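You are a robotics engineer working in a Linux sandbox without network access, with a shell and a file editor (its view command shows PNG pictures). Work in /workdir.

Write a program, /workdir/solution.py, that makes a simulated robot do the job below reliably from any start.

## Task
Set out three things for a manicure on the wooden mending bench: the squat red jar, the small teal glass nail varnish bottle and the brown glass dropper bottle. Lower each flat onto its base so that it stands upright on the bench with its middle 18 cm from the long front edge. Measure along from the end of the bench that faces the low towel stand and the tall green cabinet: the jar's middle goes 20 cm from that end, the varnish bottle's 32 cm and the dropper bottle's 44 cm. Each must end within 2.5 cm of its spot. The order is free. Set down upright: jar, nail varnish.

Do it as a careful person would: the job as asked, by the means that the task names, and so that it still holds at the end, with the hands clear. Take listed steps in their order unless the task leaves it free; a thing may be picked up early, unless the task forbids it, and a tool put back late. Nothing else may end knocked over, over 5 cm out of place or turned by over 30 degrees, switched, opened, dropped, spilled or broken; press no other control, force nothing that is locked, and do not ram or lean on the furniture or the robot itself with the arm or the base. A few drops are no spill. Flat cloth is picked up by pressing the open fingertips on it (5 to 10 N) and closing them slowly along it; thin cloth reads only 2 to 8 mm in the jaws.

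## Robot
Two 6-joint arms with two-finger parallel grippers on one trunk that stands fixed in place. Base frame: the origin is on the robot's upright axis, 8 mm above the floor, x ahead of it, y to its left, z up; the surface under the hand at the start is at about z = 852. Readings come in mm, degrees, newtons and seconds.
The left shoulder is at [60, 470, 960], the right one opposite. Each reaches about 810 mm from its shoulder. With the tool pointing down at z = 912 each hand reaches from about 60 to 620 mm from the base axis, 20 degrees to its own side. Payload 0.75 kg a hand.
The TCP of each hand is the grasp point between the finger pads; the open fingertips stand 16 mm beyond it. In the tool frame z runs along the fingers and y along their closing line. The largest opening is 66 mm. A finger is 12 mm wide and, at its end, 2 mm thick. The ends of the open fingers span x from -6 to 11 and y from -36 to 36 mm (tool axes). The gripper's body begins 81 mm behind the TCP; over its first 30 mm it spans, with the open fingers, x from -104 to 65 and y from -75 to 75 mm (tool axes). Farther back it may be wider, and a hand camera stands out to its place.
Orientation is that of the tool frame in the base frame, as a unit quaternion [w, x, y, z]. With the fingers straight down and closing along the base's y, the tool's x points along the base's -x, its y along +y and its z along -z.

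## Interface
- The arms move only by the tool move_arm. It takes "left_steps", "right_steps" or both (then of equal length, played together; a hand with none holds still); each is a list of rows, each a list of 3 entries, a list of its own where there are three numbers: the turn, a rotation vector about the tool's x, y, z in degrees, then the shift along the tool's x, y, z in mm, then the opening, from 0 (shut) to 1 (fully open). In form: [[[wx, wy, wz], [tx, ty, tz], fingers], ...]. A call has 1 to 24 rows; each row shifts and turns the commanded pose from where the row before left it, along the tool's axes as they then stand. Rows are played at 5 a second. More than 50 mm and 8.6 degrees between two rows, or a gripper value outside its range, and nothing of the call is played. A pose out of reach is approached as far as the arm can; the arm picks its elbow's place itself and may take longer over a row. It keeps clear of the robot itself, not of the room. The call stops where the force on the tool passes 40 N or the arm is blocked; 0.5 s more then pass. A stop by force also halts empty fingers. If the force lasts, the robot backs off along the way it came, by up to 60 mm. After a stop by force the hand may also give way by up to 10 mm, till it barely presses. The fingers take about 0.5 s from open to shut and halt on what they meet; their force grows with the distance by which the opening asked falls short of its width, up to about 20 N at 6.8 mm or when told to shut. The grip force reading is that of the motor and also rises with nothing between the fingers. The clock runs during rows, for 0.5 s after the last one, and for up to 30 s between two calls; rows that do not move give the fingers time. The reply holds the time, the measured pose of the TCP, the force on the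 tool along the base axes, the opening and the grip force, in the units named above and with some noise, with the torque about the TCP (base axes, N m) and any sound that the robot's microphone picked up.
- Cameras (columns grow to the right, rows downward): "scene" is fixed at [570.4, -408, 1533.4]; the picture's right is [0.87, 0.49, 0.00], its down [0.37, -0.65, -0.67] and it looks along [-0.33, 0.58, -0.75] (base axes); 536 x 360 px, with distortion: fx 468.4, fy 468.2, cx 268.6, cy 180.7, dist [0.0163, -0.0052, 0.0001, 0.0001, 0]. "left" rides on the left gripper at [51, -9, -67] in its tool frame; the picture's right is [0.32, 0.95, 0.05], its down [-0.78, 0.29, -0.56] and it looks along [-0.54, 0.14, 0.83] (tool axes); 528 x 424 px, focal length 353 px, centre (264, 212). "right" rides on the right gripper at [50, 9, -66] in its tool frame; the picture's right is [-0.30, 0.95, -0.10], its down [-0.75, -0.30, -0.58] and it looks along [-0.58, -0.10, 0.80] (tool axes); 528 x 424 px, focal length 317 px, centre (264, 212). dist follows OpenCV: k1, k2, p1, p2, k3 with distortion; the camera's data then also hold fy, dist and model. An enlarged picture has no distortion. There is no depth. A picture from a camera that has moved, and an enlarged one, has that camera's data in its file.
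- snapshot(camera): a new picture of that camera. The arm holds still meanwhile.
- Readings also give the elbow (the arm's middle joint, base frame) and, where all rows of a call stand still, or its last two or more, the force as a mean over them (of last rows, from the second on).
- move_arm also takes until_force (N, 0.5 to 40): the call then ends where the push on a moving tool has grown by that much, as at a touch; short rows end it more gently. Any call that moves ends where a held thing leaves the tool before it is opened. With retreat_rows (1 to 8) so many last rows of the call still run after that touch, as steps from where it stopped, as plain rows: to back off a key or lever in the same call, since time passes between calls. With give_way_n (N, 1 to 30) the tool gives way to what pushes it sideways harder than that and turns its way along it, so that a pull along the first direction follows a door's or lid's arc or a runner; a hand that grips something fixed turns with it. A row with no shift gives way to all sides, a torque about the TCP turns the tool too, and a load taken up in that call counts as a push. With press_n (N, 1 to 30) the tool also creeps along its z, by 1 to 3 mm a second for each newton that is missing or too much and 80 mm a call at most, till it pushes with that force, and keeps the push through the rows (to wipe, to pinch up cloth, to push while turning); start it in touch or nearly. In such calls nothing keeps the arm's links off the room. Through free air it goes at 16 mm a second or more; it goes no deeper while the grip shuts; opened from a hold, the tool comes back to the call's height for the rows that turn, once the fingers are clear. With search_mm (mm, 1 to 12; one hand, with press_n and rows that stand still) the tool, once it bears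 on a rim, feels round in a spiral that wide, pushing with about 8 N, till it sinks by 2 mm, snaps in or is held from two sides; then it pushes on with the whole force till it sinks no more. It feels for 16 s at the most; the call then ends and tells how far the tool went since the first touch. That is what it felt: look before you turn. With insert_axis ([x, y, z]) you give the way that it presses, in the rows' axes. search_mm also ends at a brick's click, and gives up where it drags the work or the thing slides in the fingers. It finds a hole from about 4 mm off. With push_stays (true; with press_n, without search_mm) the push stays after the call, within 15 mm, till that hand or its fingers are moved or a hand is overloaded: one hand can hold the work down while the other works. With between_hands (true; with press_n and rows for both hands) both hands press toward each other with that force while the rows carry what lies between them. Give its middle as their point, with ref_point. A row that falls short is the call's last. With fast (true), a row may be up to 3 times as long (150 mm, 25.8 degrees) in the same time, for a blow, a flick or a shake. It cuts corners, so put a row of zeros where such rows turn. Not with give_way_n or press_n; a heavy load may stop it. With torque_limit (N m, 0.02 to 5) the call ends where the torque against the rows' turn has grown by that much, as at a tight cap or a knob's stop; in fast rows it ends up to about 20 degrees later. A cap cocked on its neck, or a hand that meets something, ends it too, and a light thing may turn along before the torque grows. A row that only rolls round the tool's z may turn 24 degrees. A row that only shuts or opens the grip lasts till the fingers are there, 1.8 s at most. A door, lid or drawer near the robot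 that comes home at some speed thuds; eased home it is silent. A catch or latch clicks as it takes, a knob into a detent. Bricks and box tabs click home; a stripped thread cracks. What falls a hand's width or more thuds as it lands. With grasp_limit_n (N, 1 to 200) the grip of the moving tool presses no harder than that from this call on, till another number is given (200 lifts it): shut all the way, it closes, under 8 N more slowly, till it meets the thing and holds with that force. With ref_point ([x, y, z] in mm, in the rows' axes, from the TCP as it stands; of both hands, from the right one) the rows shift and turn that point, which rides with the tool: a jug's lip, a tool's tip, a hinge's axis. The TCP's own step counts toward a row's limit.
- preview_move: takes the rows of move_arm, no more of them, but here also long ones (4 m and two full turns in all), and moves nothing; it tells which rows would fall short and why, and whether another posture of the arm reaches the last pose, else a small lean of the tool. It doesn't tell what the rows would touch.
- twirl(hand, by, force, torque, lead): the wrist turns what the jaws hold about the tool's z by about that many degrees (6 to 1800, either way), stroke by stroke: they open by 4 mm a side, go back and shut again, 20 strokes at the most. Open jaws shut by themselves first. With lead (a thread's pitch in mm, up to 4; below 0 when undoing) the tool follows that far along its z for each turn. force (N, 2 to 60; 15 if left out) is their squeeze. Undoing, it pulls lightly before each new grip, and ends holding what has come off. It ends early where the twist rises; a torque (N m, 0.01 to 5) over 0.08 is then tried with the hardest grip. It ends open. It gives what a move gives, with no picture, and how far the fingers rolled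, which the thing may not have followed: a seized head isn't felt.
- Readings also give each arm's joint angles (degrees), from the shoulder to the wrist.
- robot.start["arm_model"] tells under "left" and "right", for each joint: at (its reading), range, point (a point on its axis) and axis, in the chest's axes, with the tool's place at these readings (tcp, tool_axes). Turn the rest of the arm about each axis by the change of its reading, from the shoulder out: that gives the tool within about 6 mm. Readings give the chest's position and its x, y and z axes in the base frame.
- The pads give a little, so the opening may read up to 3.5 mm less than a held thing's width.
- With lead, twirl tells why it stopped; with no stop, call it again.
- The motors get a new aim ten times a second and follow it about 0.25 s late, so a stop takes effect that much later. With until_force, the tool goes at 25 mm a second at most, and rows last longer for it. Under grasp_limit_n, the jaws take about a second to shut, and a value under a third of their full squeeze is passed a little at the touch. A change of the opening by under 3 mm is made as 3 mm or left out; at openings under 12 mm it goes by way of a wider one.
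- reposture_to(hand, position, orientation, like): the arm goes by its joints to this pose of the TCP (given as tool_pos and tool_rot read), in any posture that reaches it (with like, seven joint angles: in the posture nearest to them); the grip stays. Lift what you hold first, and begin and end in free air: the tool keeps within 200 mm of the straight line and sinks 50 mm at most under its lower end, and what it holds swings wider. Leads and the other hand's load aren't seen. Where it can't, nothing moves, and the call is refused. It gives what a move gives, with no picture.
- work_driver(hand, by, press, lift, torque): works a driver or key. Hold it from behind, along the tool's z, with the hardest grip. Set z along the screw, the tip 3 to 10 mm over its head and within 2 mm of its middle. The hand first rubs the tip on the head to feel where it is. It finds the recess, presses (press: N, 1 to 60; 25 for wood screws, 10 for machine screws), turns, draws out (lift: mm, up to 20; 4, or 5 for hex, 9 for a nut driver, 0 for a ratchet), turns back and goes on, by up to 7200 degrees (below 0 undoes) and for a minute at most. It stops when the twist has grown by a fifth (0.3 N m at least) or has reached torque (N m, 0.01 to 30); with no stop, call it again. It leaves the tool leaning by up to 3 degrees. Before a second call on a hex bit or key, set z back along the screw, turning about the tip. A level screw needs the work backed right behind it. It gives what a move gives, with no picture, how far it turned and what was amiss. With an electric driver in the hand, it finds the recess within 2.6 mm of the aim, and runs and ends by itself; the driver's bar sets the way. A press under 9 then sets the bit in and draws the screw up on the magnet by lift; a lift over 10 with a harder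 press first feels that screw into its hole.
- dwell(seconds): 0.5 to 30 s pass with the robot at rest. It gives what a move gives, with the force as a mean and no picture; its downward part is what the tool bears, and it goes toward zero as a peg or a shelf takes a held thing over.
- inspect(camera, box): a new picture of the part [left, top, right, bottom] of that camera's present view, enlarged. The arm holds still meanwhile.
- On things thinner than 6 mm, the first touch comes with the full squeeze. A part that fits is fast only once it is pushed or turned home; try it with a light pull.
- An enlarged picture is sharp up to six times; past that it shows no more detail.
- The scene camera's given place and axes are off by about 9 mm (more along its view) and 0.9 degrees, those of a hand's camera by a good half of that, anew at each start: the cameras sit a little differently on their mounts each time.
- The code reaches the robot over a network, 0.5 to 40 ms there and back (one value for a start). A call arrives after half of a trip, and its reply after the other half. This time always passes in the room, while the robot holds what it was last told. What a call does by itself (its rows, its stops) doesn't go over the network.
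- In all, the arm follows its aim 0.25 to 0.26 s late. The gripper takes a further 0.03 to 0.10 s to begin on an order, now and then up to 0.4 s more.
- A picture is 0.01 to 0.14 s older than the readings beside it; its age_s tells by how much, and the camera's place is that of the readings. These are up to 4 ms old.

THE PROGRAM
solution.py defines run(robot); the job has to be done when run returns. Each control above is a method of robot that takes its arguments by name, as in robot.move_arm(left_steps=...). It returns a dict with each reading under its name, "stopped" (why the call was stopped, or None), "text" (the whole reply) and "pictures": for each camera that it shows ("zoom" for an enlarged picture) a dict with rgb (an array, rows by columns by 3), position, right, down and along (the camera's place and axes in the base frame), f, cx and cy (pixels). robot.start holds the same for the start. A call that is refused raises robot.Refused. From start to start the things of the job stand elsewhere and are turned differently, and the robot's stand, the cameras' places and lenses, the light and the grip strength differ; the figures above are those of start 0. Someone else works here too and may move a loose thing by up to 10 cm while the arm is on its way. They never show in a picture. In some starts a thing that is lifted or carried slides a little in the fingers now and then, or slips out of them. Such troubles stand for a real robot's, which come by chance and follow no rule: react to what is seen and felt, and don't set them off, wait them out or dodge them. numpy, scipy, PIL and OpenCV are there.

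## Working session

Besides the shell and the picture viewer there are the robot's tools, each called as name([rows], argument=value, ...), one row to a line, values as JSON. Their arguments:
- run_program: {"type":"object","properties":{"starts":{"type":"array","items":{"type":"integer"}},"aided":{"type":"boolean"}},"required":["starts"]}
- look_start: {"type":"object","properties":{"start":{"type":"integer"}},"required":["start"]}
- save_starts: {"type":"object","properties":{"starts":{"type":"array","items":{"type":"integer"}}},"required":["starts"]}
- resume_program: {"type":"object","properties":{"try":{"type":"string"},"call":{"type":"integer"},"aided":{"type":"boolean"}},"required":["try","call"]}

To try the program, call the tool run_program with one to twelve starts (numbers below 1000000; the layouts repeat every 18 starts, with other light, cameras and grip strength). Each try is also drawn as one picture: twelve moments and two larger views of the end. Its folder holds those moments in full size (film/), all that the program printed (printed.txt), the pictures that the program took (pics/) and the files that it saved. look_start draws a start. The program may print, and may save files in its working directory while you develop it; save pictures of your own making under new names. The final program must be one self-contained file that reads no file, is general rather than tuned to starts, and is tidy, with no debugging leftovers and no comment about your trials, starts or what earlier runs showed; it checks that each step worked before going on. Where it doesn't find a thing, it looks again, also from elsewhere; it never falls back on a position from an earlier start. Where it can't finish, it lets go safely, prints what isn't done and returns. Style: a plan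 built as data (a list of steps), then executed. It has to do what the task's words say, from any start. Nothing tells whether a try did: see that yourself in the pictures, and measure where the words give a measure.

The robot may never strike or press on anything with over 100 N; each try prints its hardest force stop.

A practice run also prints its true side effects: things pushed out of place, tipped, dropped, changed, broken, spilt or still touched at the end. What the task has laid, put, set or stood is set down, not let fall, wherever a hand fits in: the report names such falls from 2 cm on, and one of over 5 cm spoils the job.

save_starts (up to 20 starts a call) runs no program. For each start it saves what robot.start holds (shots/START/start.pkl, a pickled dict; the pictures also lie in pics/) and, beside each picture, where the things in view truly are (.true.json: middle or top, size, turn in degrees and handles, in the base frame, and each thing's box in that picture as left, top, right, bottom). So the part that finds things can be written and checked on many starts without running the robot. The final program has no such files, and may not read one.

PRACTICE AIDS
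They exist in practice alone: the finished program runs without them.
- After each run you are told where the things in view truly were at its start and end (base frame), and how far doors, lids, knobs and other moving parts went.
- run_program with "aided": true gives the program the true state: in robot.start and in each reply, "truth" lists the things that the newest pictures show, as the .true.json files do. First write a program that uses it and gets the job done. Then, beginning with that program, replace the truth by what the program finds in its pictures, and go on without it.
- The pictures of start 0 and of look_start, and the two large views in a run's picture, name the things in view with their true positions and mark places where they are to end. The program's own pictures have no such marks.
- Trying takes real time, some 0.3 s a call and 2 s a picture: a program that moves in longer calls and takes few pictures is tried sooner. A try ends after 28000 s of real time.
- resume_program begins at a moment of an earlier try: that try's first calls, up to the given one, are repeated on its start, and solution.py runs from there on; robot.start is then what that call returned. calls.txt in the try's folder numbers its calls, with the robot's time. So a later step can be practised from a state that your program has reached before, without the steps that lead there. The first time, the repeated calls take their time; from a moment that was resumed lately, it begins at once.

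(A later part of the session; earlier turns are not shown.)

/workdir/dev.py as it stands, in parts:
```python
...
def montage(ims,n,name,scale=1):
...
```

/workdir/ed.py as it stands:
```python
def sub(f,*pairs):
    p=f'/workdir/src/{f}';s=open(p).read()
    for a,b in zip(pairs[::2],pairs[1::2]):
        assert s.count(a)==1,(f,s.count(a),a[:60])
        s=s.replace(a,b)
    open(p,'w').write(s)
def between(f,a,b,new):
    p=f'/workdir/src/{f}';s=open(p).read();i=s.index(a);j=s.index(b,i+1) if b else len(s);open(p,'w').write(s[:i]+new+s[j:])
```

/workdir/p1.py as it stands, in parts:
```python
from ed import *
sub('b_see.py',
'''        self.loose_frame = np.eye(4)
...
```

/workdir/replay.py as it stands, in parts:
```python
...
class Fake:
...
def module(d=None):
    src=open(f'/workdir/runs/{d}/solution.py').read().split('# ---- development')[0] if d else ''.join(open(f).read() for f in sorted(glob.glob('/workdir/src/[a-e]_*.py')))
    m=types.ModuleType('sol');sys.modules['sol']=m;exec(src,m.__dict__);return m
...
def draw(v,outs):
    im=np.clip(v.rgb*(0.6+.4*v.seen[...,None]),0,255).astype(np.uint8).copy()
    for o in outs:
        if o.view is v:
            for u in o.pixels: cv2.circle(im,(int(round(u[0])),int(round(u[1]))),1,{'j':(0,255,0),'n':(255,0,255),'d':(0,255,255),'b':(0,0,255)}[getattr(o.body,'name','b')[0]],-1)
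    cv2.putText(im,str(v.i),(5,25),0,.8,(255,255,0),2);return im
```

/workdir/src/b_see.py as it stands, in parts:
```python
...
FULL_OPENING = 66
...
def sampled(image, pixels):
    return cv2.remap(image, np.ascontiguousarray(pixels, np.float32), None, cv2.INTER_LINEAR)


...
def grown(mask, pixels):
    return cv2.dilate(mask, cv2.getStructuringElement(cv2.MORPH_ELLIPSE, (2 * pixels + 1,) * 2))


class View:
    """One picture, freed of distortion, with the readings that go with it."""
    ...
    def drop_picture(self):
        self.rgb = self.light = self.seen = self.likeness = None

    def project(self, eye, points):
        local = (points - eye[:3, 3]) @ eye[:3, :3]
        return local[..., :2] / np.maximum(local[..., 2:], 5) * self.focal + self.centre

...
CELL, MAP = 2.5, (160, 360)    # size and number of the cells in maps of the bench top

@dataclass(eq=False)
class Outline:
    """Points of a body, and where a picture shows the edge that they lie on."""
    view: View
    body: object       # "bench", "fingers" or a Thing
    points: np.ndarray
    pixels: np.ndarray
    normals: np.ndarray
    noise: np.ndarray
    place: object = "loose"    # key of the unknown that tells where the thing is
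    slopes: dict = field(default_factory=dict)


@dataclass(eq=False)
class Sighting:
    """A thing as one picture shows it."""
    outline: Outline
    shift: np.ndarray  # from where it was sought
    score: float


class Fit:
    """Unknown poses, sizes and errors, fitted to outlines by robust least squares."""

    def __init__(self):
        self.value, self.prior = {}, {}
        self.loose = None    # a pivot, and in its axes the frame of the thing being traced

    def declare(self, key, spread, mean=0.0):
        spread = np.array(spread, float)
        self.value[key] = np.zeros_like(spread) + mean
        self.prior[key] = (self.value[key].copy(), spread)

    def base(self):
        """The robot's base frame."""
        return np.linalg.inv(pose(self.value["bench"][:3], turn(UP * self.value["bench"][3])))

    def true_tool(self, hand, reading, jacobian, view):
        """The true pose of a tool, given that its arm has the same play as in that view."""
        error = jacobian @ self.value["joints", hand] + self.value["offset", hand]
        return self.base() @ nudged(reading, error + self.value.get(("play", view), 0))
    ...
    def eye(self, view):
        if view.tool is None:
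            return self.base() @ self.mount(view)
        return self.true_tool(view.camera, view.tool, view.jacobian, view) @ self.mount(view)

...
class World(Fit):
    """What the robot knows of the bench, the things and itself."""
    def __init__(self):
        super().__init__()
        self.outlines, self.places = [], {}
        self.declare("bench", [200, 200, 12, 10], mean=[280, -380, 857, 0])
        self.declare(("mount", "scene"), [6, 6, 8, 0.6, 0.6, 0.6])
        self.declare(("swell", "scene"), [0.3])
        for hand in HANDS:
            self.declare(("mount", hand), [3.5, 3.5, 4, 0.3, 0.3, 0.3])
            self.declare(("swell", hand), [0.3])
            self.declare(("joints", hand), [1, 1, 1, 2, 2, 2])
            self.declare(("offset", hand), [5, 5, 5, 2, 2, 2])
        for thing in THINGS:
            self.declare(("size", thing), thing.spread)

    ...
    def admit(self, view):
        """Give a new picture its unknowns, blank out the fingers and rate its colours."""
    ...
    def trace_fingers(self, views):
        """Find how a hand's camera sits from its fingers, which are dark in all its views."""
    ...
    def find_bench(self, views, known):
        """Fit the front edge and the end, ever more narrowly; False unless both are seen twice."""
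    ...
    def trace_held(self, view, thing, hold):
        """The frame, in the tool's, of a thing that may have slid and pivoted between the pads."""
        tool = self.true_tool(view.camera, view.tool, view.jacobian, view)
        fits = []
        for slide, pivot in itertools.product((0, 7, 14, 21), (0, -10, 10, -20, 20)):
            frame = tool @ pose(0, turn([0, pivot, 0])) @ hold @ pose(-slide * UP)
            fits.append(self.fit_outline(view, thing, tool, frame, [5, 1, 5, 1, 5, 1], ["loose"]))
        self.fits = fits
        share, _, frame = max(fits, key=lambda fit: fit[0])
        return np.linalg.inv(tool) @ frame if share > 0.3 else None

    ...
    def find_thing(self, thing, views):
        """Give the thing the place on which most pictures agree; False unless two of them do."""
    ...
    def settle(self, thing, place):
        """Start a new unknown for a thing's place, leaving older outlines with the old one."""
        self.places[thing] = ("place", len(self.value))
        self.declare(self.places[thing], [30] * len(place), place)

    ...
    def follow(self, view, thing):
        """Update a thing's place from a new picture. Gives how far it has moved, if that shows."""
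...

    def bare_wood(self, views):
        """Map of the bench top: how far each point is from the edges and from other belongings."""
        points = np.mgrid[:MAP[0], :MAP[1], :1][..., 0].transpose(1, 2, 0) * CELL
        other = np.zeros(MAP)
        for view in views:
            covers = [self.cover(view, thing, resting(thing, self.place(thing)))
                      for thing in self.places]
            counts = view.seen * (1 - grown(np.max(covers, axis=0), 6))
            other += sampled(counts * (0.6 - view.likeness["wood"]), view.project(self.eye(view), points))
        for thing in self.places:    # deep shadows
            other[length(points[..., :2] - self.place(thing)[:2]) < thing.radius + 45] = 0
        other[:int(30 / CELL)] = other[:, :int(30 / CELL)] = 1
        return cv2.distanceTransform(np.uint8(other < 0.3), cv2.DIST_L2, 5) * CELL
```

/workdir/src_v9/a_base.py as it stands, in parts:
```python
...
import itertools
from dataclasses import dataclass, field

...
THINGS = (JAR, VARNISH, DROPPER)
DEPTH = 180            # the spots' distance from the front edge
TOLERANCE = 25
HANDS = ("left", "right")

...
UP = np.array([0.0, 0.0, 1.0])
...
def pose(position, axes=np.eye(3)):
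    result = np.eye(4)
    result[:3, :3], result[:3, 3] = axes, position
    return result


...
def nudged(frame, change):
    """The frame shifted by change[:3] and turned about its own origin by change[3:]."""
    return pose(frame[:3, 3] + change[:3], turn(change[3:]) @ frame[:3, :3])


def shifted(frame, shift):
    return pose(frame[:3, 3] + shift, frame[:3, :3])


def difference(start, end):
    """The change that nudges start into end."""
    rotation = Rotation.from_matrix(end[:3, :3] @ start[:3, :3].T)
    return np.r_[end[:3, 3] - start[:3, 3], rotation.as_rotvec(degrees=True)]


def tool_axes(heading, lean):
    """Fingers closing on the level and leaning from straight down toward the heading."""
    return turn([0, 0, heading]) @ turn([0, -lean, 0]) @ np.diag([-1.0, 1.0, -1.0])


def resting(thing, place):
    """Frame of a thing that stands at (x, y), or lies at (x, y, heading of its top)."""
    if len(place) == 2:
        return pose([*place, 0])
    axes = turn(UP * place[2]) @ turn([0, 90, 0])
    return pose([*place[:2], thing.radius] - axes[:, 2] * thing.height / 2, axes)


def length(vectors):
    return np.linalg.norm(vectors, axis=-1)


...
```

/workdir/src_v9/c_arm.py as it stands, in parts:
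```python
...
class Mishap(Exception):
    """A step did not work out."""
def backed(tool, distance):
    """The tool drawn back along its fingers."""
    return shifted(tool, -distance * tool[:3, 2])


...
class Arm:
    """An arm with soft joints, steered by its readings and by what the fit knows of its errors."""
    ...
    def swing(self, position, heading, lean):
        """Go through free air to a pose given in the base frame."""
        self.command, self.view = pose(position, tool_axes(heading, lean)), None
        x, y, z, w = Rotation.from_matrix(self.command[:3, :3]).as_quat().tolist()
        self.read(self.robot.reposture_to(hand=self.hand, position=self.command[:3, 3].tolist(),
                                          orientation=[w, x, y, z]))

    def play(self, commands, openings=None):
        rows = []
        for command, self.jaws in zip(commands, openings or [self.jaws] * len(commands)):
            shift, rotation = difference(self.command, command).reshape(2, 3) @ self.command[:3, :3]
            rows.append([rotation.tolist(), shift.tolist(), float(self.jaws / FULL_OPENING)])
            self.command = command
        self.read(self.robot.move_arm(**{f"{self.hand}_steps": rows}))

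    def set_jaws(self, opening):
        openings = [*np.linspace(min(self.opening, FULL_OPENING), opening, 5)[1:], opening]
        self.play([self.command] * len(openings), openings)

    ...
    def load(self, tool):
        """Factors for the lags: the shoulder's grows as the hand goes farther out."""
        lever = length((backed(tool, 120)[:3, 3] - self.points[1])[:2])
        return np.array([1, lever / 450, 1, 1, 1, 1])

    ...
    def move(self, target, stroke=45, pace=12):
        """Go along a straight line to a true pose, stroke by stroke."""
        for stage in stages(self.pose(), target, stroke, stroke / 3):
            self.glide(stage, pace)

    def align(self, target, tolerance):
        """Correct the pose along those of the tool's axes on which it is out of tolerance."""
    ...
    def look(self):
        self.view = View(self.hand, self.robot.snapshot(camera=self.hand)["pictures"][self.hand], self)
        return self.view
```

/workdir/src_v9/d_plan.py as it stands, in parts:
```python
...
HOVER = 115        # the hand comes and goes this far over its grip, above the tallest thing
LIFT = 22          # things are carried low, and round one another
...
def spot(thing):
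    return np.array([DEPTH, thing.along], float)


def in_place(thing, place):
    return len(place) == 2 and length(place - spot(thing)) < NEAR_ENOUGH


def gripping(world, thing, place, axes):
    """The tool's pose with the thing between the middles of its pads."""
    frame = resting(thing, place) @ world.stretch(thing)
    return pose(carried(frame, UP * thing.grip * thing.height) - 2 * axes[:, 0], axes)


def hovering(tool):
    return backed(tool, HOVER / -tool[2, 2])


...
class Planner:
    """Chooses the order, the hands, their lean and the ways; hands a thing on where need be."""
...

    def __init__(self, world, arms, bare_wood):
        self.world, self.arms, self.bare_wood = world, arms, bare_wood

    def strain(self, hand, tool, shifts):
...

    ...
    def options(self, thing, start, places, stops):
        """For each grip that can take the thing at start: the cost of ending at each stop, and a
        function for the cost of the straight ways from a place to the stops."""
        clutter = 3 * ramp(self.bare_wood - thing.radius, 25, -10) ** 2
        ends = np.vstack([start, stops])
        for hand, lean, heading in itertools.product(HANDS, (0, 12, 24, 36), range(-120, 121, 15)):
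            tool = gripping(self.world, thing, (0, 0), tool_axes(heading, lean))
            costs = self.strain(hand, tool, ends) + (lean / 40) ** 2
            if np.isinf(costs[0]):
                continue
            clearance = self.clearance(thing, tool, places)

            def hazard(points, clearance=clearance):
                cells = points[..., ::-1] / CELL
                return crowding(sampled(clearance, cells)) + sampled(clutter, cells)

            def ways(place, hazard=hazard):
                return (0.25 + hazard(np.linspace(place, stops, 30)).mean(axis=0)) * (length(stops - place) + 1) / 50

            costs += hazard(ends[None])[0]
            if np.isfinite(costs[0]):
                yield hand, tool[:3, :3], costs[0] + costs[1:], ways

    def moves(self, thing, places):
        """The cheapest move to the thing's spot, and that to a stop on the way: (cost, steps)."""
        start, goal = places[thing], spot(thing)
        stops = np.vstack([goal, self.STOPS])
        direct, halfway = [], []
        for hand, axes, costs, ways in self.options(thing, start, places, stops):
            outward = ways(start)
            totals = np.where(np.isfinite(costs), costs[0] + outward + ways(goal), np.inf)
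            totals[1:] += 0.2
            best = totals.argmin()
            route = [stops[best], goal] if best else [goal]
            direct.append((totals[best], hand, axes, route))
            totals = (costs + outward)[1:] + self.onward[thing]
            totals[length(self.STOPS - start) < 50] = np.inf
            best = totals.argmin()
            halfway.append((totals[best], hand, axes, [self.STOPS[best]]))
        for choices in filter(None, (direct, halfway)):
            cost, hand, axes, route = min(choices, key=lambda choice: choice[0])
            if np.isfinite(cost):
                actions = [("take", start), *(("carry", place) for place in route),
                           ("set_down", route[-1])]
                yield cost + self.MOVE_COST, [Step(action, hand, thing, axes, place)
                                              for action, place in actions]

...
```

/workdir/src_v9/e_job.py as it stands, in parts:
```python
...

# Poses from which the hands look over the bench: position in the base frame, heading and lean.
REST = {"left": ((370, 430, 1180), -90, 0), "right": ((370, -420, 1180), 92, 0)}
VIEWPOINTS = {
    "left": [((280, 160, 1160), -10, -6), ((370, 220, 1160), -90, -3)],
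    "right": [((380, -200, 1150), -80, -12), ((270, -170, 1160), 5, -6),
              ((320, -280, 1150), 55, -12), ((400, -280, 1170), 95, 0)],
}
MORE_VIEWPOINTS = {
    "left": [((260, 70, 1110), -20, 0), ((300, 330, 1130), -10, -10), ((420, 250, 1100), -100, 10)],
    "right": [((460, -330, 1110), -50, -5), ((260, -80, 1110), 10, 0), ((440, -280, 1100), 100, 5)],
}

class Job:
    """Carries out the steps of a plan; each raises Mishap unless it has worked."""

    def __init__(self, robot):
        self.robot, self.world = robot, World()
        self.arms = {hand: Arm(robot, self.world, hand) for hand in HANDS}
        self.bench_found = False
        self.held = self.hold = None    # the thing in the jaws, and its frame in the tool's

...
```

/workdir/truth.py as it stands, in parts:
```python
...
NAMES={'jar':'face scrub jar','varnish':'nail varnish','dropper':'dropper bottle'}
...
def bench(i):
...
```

View /workdir/pics/a.png

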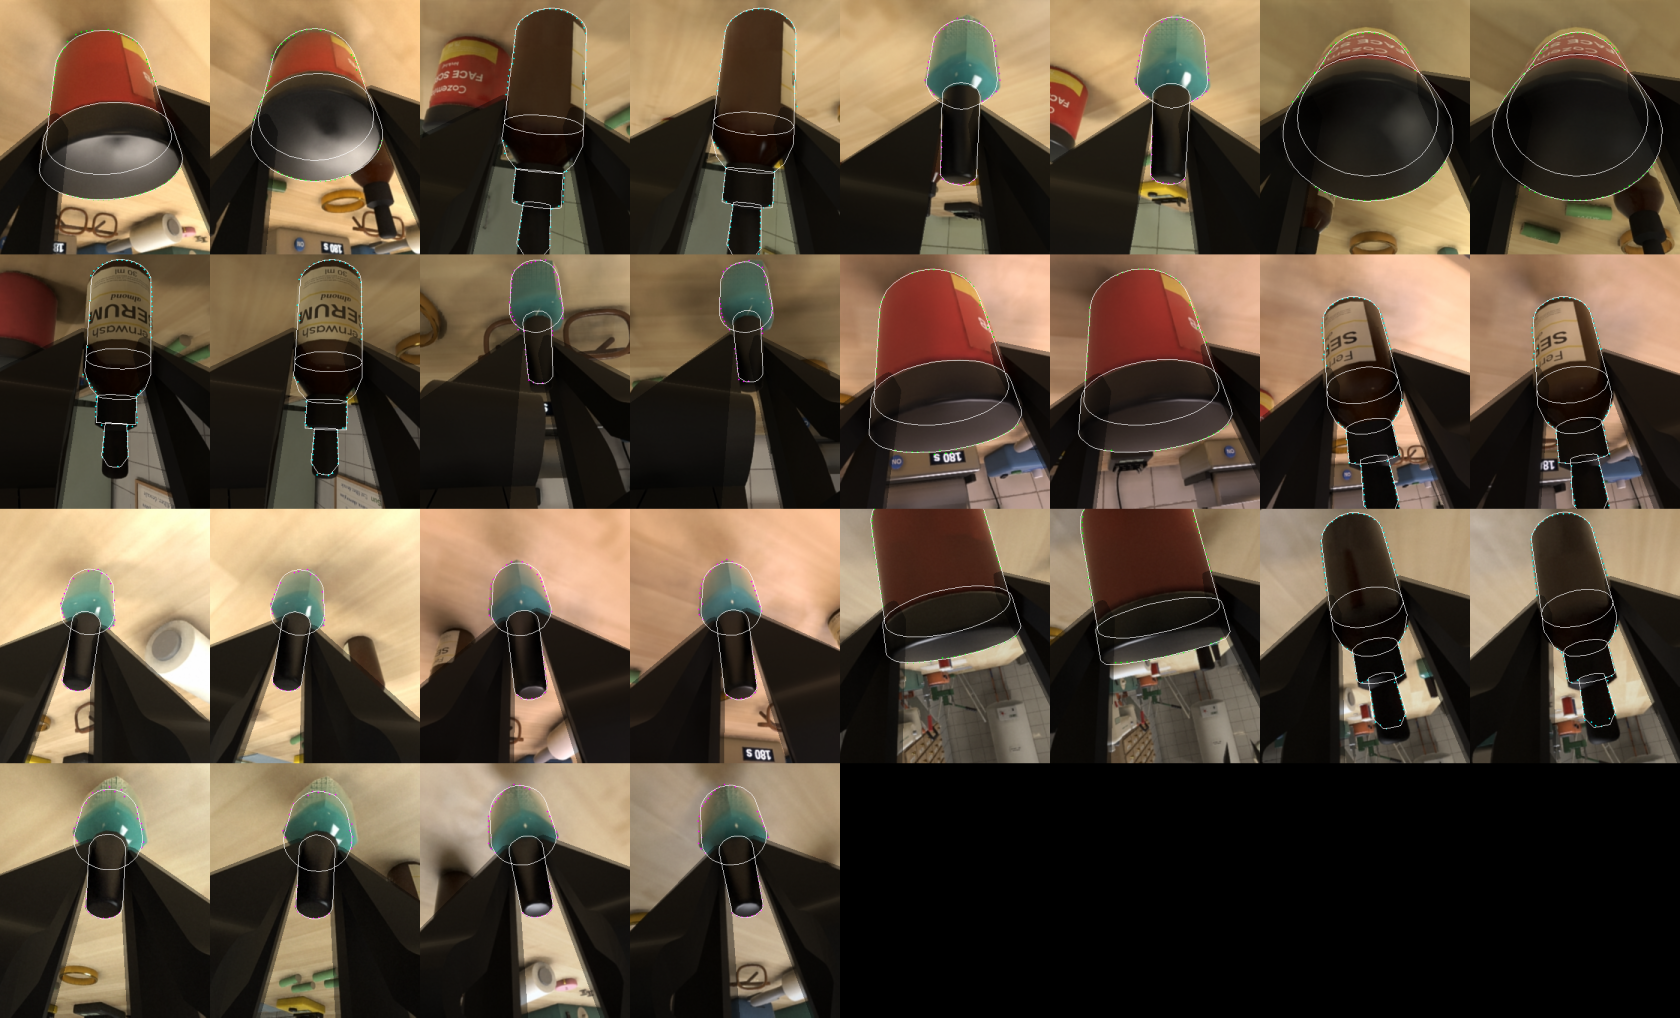

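```bash
cd /workdir && cat > p2.py <<'E'
from ed import *
sub('b_see.py','''        self.fits = fits
''','')
sub('a_base.py','''TOLERANCE = 25
''','','from dataclasses import dataclass, field','from dataclasses import dataclass, field, replace')
sub('d_plan.py','''                actions = [("take", start), *(("carry", place) for place in route),
                           ("set_down", route[-1])]
''','''                actions = [*((action, start) for action in PICK_UP),
                           *(("carry", place) for place in route),
                           *((action, route[-1]) for action in PUT_DOWN)]
''','''

@dataclass
class Step:''','''PICK_UP = ("approach", "grip", "lift")
PUT_DOWN = ("lower", "let_go", "rest")


@dataclass
class Step:''')
between('e_job.py','class Job:',None,'''@dataclass
class Grasp:
    """A thing in the jaws, and its frame in the tool's."""
    arm: Arm
    thing: Thing
    frame: np.ndarray          # as it is now
    taken: np.ndarray          # as it was gripped
    traced: np.ndarray = None  # as the hand's camera made it out then

    def place(self):
        return (self.arm.pose() @ self.frame)[:2, 3]

    def over(self, place, height):
        """The tool's pose with the thing over a place; righted, if the arm can do that."""
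        for axes in (self.frame[:3, :3].T, self.taken[:3, :3].T):
            position = [*place, height] - axes @ self.frame[:3, 3]
            if np.isfinite(self.arm.strain(position[None], axes)):
                break
        return pose(position, axes)

    def feel(self):
        if not self.thing.widths[0] < self.arm.opening < self.thing.widths[1]:
            raise Mishap(f"the {self.thing.name} is not in the jaws")

    def see(self, world, view):
        """Follow a slide in the jaws, as the change since the first picture of this grasp."""
        traced = world.trace_held(view, self.thing, self.taken)
        if traced is None:
            raise Mishap(f"the {self.thing.name} is not seen in the jaws")
        if self.traced is None:
            self.traced = traced
        slide = traced @ np.linalg.inv(self.traced)
        shift, angle = length(difference(np.eye(4), slide).reshape(2, 3))
        self.frame = slide @ self.taken if shift > 5 or angle > 7 else self.taken
        if shift > 19 or angle > 22:
            raise Mishap(f"the {self.thing.name} has slid too far in the jaws")


class Job:
    """Carries out the steps of a plan; each raises Mishap unless it has worked."""

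    def __init__(self, robot):
        self.robot, self.world = robot, World()
        self.arms = {hand: Arm(robot, self.world, hand) for hand in HANDS}
        self.bench_found = False
        self.grasp = None

    def attempt(self, action, *arguments):
        """Run an action and tell whether it has worked."""
        try:
            action(*arguments)
        except (Mishap, self.robot.Refused) as mishap:
            print(f"{action.__name__}: {mishap}")
            return False
        return True

    def scene(self):
        return View("scene", self.robot.snapshot(camera="scene")["pictures"]["scene"])

    def look_around(self, viewpoints):
        views = []
        for hand, arm in self.arms.items():
            for viewpoint in [*viewpoints[hand], REST[hand]]:
                self.attempt(arm.swing, *viewpoint)
                views.append(arm.look())
        return views + [self.scene()]

    def survey(self):
        """Find the bench and the things afresh, from further viewpoints if need be."""
        world, views = self.world, []
        world.places = {}
        for hand, arm in self.arms.items():
            self.attempt(arm.swing, *REST[hand])
        for viewpoints in (VIEWPOINTS, MORE_VIEWPOINTS):
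            views += self.look_around(viewpoints)
            if not self.bench_found:
                for hand in HANDS:
                    world.trace_fingers([view for view in views if view.camera == hand])
            for view in views:
                world.admit(view)
            self.bench_found |= world.find_bench(views, self.bench_found)
            missing = [thing for thing in THINGS if thing not in world.places]
            if self.bench_found and all([world.find_thing(thing, views) for thing in missing]):
                break
        world.refine()
        world.map_bare_wood([view for view in views if view.tool is not None])
        for view in views:
            view.drop_picture()

    def check(self, view):
        """Take in a new picture; gives the things that it shows, which must not have moved."""
        world, grasp = self.world, self.grasp
        world.admit(view)
        if grasp:
            if view.camera == grasp.arm.hand:
                grasp.see(world, view)
            cover = world.cover(view, grasp.thing, grasp.arm.pose() @ grasp.frame)
            view.seen *= 1 - grown(cover, 8)
        moves = {thing: world.follow(view, thing) for thing in world.places}
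        view.drop_picture()
        world.refine()
        for thing, distance in moves.items():
            if distance is not None and distance > 12:
                raise Mishap(f"the {thing.name} is not where it was")
        return [thing for thing, distance in moves.items() if distance is not None]

    def check_way(self, arm):
        """Look over the things with the cameras that are not busy."""
        self.check(self.scene())
        for other in self.arms.values():
            if other is not arm:
                self.check(other.look())

    def approach(self, arm, step):
        """Come in along the fingers, looking and correcting on the way."""
        thing = step.thing

        def aim():
            return gripping(self.world, thing, self.world.place(thing), step.axes)

        arm.set_jaws(thing.opening)
        arm.move(hovering(aim()), stroke=110, pace=25)
        seen = 0
        for distance in (HOVER / -step.axes[2, 2], 80, 48, 24, 0):
            arm.move(backed(aim(), distance))
            seen += thing in self.check(arm.look())
            if distance < 80 and not seen:
                raise Mishap(f"the {thing.name} is not seen from close by")
            arm.align(backed(aim(), distance), (5, 1.5, 5) if distance < 80 else 8)

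    def grip(self, arm, step):
        arm.set_jaws(0)
        frame = np.linalg.inv(arm.pose()) @ resting(step.thing, self.world.place(step.thing))
        del self.world.places[step.thing]
        self.grasp = Grasp(arm, step.thing, frame, frame)
        self.grasp.feel()
        self.check(arm.look())

    def lift(self, arm, step):
        lifted = self.grasp.over(self.grasp.place(), LIFT)
        arm.move(lifted, pace=6)
        arm.align(lifted, 5)
        self.grasp.feel()
        self.check(arm.look())
        self.check_way(arm)

    def carry(self, arm, step):
        start = self.grasp.place()
        count = int(length(step.place - start) / 80) + 1
        for place in np.linspace(start, step.place, count + 1)[1:]:
            arm.move(self.grasp.over(place, LIFT), pace=10)
            self.grasp.feel()
            self.check(arm.look())

    def lower(self, arm, step):
        """Lower what is held till the bench bears it, and ease the push off again."""
        if not self.grasp or arm.opening < 4:
            return
        arm.move(self.grasp.over(step.place, 8), pace=4)
        heights = [arm.tool[2, 3]]
        while len(heights) < 4 or heights[-4] - heights[-1] > 2.5:
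            if len(heights) > 14:
                raise Mishap("the bench is not felt")
            arm.play([shifted(arm.command, -2.5 * UP)])
            heights.append(arm.tool[2, 3])
        arm.play([shifted(arm.command, 6 * UP)])
        self.grasp.feel()
        self.world.settle(step.thing, self.grasp.place())

    def let_go(self, arm, step):
        """Open the jaws, draw back along the fingers and see that the thing has stayed."""
        self.grasp = None
        arm.set_jaws(step.thing.opening)
        tool = arm.pose()
        rise = step.thing.grip * step.thing.height + HOVER - tool[2, 3]
        arm.move(backed(tool, max(rise, 0) / -tool[2, 2]), stroke=30)
        self.check(arm.look())

    def rest(self, arm, step):
        position, heading, lean = REST[arm.hand]
        way = difference(arm.pose(), self.world.base() @ pose(position, tool_axes(heading, lean)))
        arm.move(nudged(arm.pose(), way / 2), stroke=110, pace=25)
        arm.swing(position, heading, lean)
        arm.set_jaws(FULL_OPENING)

    def execute(self, plan):
        """Go through the steps. If one fails, put down what is held and draw the hand clear."""
        for step in plan:
            arm = self.arms[step.hand]
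            if not self.attempt(getattr(self, step.action), arm, step):
                here = replace(step, place=self.grasp.place()) if self.grasp else step
                for action in PUT_DOWN:
                    self.attempt(getattr(self, action), arm, here)
                return


def run(robot):
    job = Job(robot)
    job.survey()
    for _ in range(ROUNDS):
        plan = Planner(job.world, job.arms).plan()
        if not plan:
            break
        job.execute(plan)
        job.survey()
    for thing in THINGS:
        if thing not in job.world.places:
            print(f"Not done: the {thing.name} is not found standing on the bench.")
        elif not in_place(thing, job.world.place(thing)):
            print(f"Not done: the {thing.name} does not stand on its spot.")
''')
sub('e_job.py','''# Poses from which''','''ROUNDS = 8    # of planning, doing and looking, at the most
# Poses from which''')
sub('d_plan.py','''    def __init__(self, world, arms, bare_wood):
        self.world, self.arms, self.bare_wood = world, arms, bare_wood
''','''    def __init__(self, world, arms):
        self.world, self.arms = world, arms
''','self.bare_wood - thing','self.world.bare_wood - thing')
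between('b_see.py','    def bare_wood(',None,'''    def map_bare_wood(self, views):
        """Map the bench top: how far each point is from the edges and from other belongings."""
        points = np.mgrid[:MAP[0], :MAP[1], :1][..., 0].transpose(1, 2, 0) * CELL
        other = np.zeros(MAP)
        for view in views:
            votes = view.seen * (0.6 - view.likeness["wood"])
            for thing in self.places:
                votes *= 1 - grown(self.cover(view, thing, resting(thing, self.place(thing))), 6)
            other += sampled(votes, view.project(self.eye(view), points))
        for thing in self.places:    # deep shadows
            other[length(points[..., :2] - self.place(thing)[:2]) < thing.radius + 45] = 0
        other[:int(30 / CELL)] = other[:, :int(30 / CELL)] = 1
        self.bare_wood = cv2.distanceTransform(np.uint8(other < 0.3), cv2.DIST_L2, 5) * CELL
''')
sub('b_see.py','''        self.outlines, self.places = [], {}
''','''        self.outlines, self.places, self.bare_wood = [], {}, None
''')
E
python p2.py && ./build.sh && cat > sv2.py <<'E'
# first survey of recorded tries through the present code
from replay import *
import time
def survey(d,m=None):
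    m=m or module();rob=Fake(d);m.rob=rob;V=[];v0=m.View.__init__
    def vinit(s,*a): v0(s,*a);s.i=rob.i;V.append(s)
    m.View.__init__=vinit;m.View.drop_picture=lambda s:None
    drops=[];r0=m.World.refine
    def refine(s):
        b=list(s.outlines);r0(s);drops.append([(o.view.i,getattr(o.body,'name',o.body)[:3]) for o in b if o not in s.outlines])
    m.World.refine=refine
    J=m.Job(rob)
    try: J.survey()
    except End as e: print('wanted more views',e)
    return m,J,V,drops,rob
def truths(st,rob,upto):
    T={}
    for l in rob.L[:upto]:
        for t in l[2].get('truth',[]): T[t['name']]=t
    return [ana.inb(st,T[n]['centre'])[:2] if n in T else np.full(2,np.nan) for n in TR.NAMES.values()]
if __name__=='__main__':
  for d in sorted(sum([[x.split('/')[-1] for x in glob.glob(f'runs/{a}*')] for a in sys.argv[1:]],[])):
    st=int(d.split('start')[1]);t0=time.time();m,J,V,drops,rob=survey(d);W=J.world;c,yaw,z=TR.bench(st)
    n=[sum(o.body=='bench' and o.points[:,1-e].any() for o in W.outlines) for e in (0,1)]
    print(d,W.value['bench']-[*c,z,yaw],*[W.place(t)-p if t in W.places else None for t,p in zip(m.THINGS,truths(st,rob,20))],'edges',n,'things',[sum(o.body is t for o in W.outlines) for t in m.THINGS],drops,'%.0fs'%(time.time()-t0))
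  montage([draw(v,W.outlines) for v in V[-10:]],5,'pics/a.png',.7)
E
python sv2.py 009; cat truth.py | head -40; ls shots | wc -l; python - <<'E'
import pickle,glob,numpy as np,truth as TR
for h in('left','right'):
    A=np.array([np.array(pickle.load(open(f,'rb'))[h+'_tool_pos'])-[0,0,TR.bench(int(f.split('/')[1]))[2]] for f in glob.glob('shots/*/start.pkl')]);print(h,A.min(0),A.max(0))
E
```

```text
1222 solution.py
009_start11 [-1.8  7.5 -2.6 -0.3] [ 0.5 -2.6] [ 0.3 -2.7] [-0.8 -2.7] edges [np.int64(6), np.int64(5)] things [7, 7, 7] [[], [], [(6, 'ben'), (16, 'ben')]] 14s
009_start14 [ 1.3 -1.8 -5.1 -0. ] [-0.   0.7] [-0.5  3.1] [1.1 0.1] edges [np.int64(8), np.int64(5)] things [7, 6, 6] [[], [], []] 11s
009_start15 [6.2 6.2 1.5 0.3] [-1.7 -3.9] [-2.  -5.3] [-0.6 -3. ] edges [np.int64(8), np.int64(4)] things [6, 7, 7] [[], [], []] 14s
009_start17 [ 4.   0.1 -1.1  0.2] [-0.4 -2.5] [-0.9 -1.4] [-0.6 -1.8] edges [np.int64(6), np.int64(6)] things [6, 5, 7] [[], [], [(18, 'ben'), (19, 'ben')]] 14s
009_start6 [-0.8 -1.  -2.5 -0.4] [-0.2 -0.6] [-0.6 -0.2] [-0.7 -0.6] edges [np.int64(6), np.int64(6)] things [6, 6, 7] [[], [], []] 12s
import json,pickle,numpy as np,glob
NAMES={'jar':'face scrub jar','varnish':'nail varnish','dropper':'dropper bottle'}
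def things(i):
    L=[]
    for c in ['scene','left','right']:
        for t in json.load(open(f'/workdir/shots/{i}/pics/000_{c}.true.json'))['things']:
            if not any(t['name']==o['name'] and t.get('centre')==o.get('centre') for o in L): L.append(t)
    return L
def truth(i): return {t['name']:t for t in things(i)}
def axes(yaw):
    a=np.radians(yaw); return np.array([-np.sin(a),np.cos(a)]),np.array([np.cos(a),np.sin(a)])
def bench0(i):
    T=truth(i); b=T.get('mending bench'); z=T['dropper bottle']['foot_top_z'][0]+.5
    if b:
        yaw=b['yaw']+90;u,n=axes(yaw); return np.array(b['top'][:2])-u*1150-n*300,yaw,z
    if 'lint roller' not in T:
        l=T['folded glasses']; yaw=l['yaw']+85;u,n=axes(yaw); return np.array(l['centre'][:2])-u*530-n*361,yaw,z
    l=T['lint roller']; yaw=(l['yaw']+170+180)%360-180;u,n=axes(yaw)
    return np.array(l['centre'][:2])-u*690-n*380,yaw,z
FIX={'folded glasses':[(530,360)],'lint roller':[(690,380)],'mending bench':[(1150,300)],'battery':[(270,340),(195,340),(270,380),(195,380)]}
def bench(i):
    i%=18;c,yaw,z=bench0(i);u,n=axes(yaw);A=[];B=[]
    for t in things(i)+([dict(name='folded glasses',centre=[761,103]),dict(name='lint roller',centre=[710,250])] if i==5 else []):
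        if t['name'] in FIX:
            p=np.array((t.get('centre') or t['top'])[:2]);d=np.array([(p-c)@u,(p-c)@n])
            for f in FIX[t['name']]:
                if np.linalg.norm(d-f)<14: A.append(f[1]+1j*f[0]);B.append(p[0]+1j*p[1])
    if len(A)<2: return c,yaw,z
    A=np.array(A);B=np.array(B);r=((B-B.mean())*np.conj(A-A.mean())).sum();r/=abs(r);o=B.mean()-r*A.mean()
    return np.array([o.real,o.imag]),round(np.degrees(np.angle(r)),2),z
if __name__=='__main__':
  for i in range(18):
    c,yaw,z=bench(i);u,n=axes(yaw)
    s=''
    for t in things(i):
        if t['name'] in('lint roller','bangle','folded glasses','battery test button'): d=np.array(t['centre'][:2])-c; s+=f" {t['name'][:7]}({d@u:.0f},{d@n:.0f})"
    print(i,c.round(),yaw,z,s)
    T=truth(i);s=''
    for k,a in zip(NAMES,(200,320,440)):
        p=np.array(T[NAMES[k]]['centre'][:2]);g=c+u*a+n*180;d=p-c
18
left [262.3  46.7 199.7] [359.2 726.9 296.3]
right [ 262.3 -225.6  171.7] [336.6 -60.1 295.4]
```

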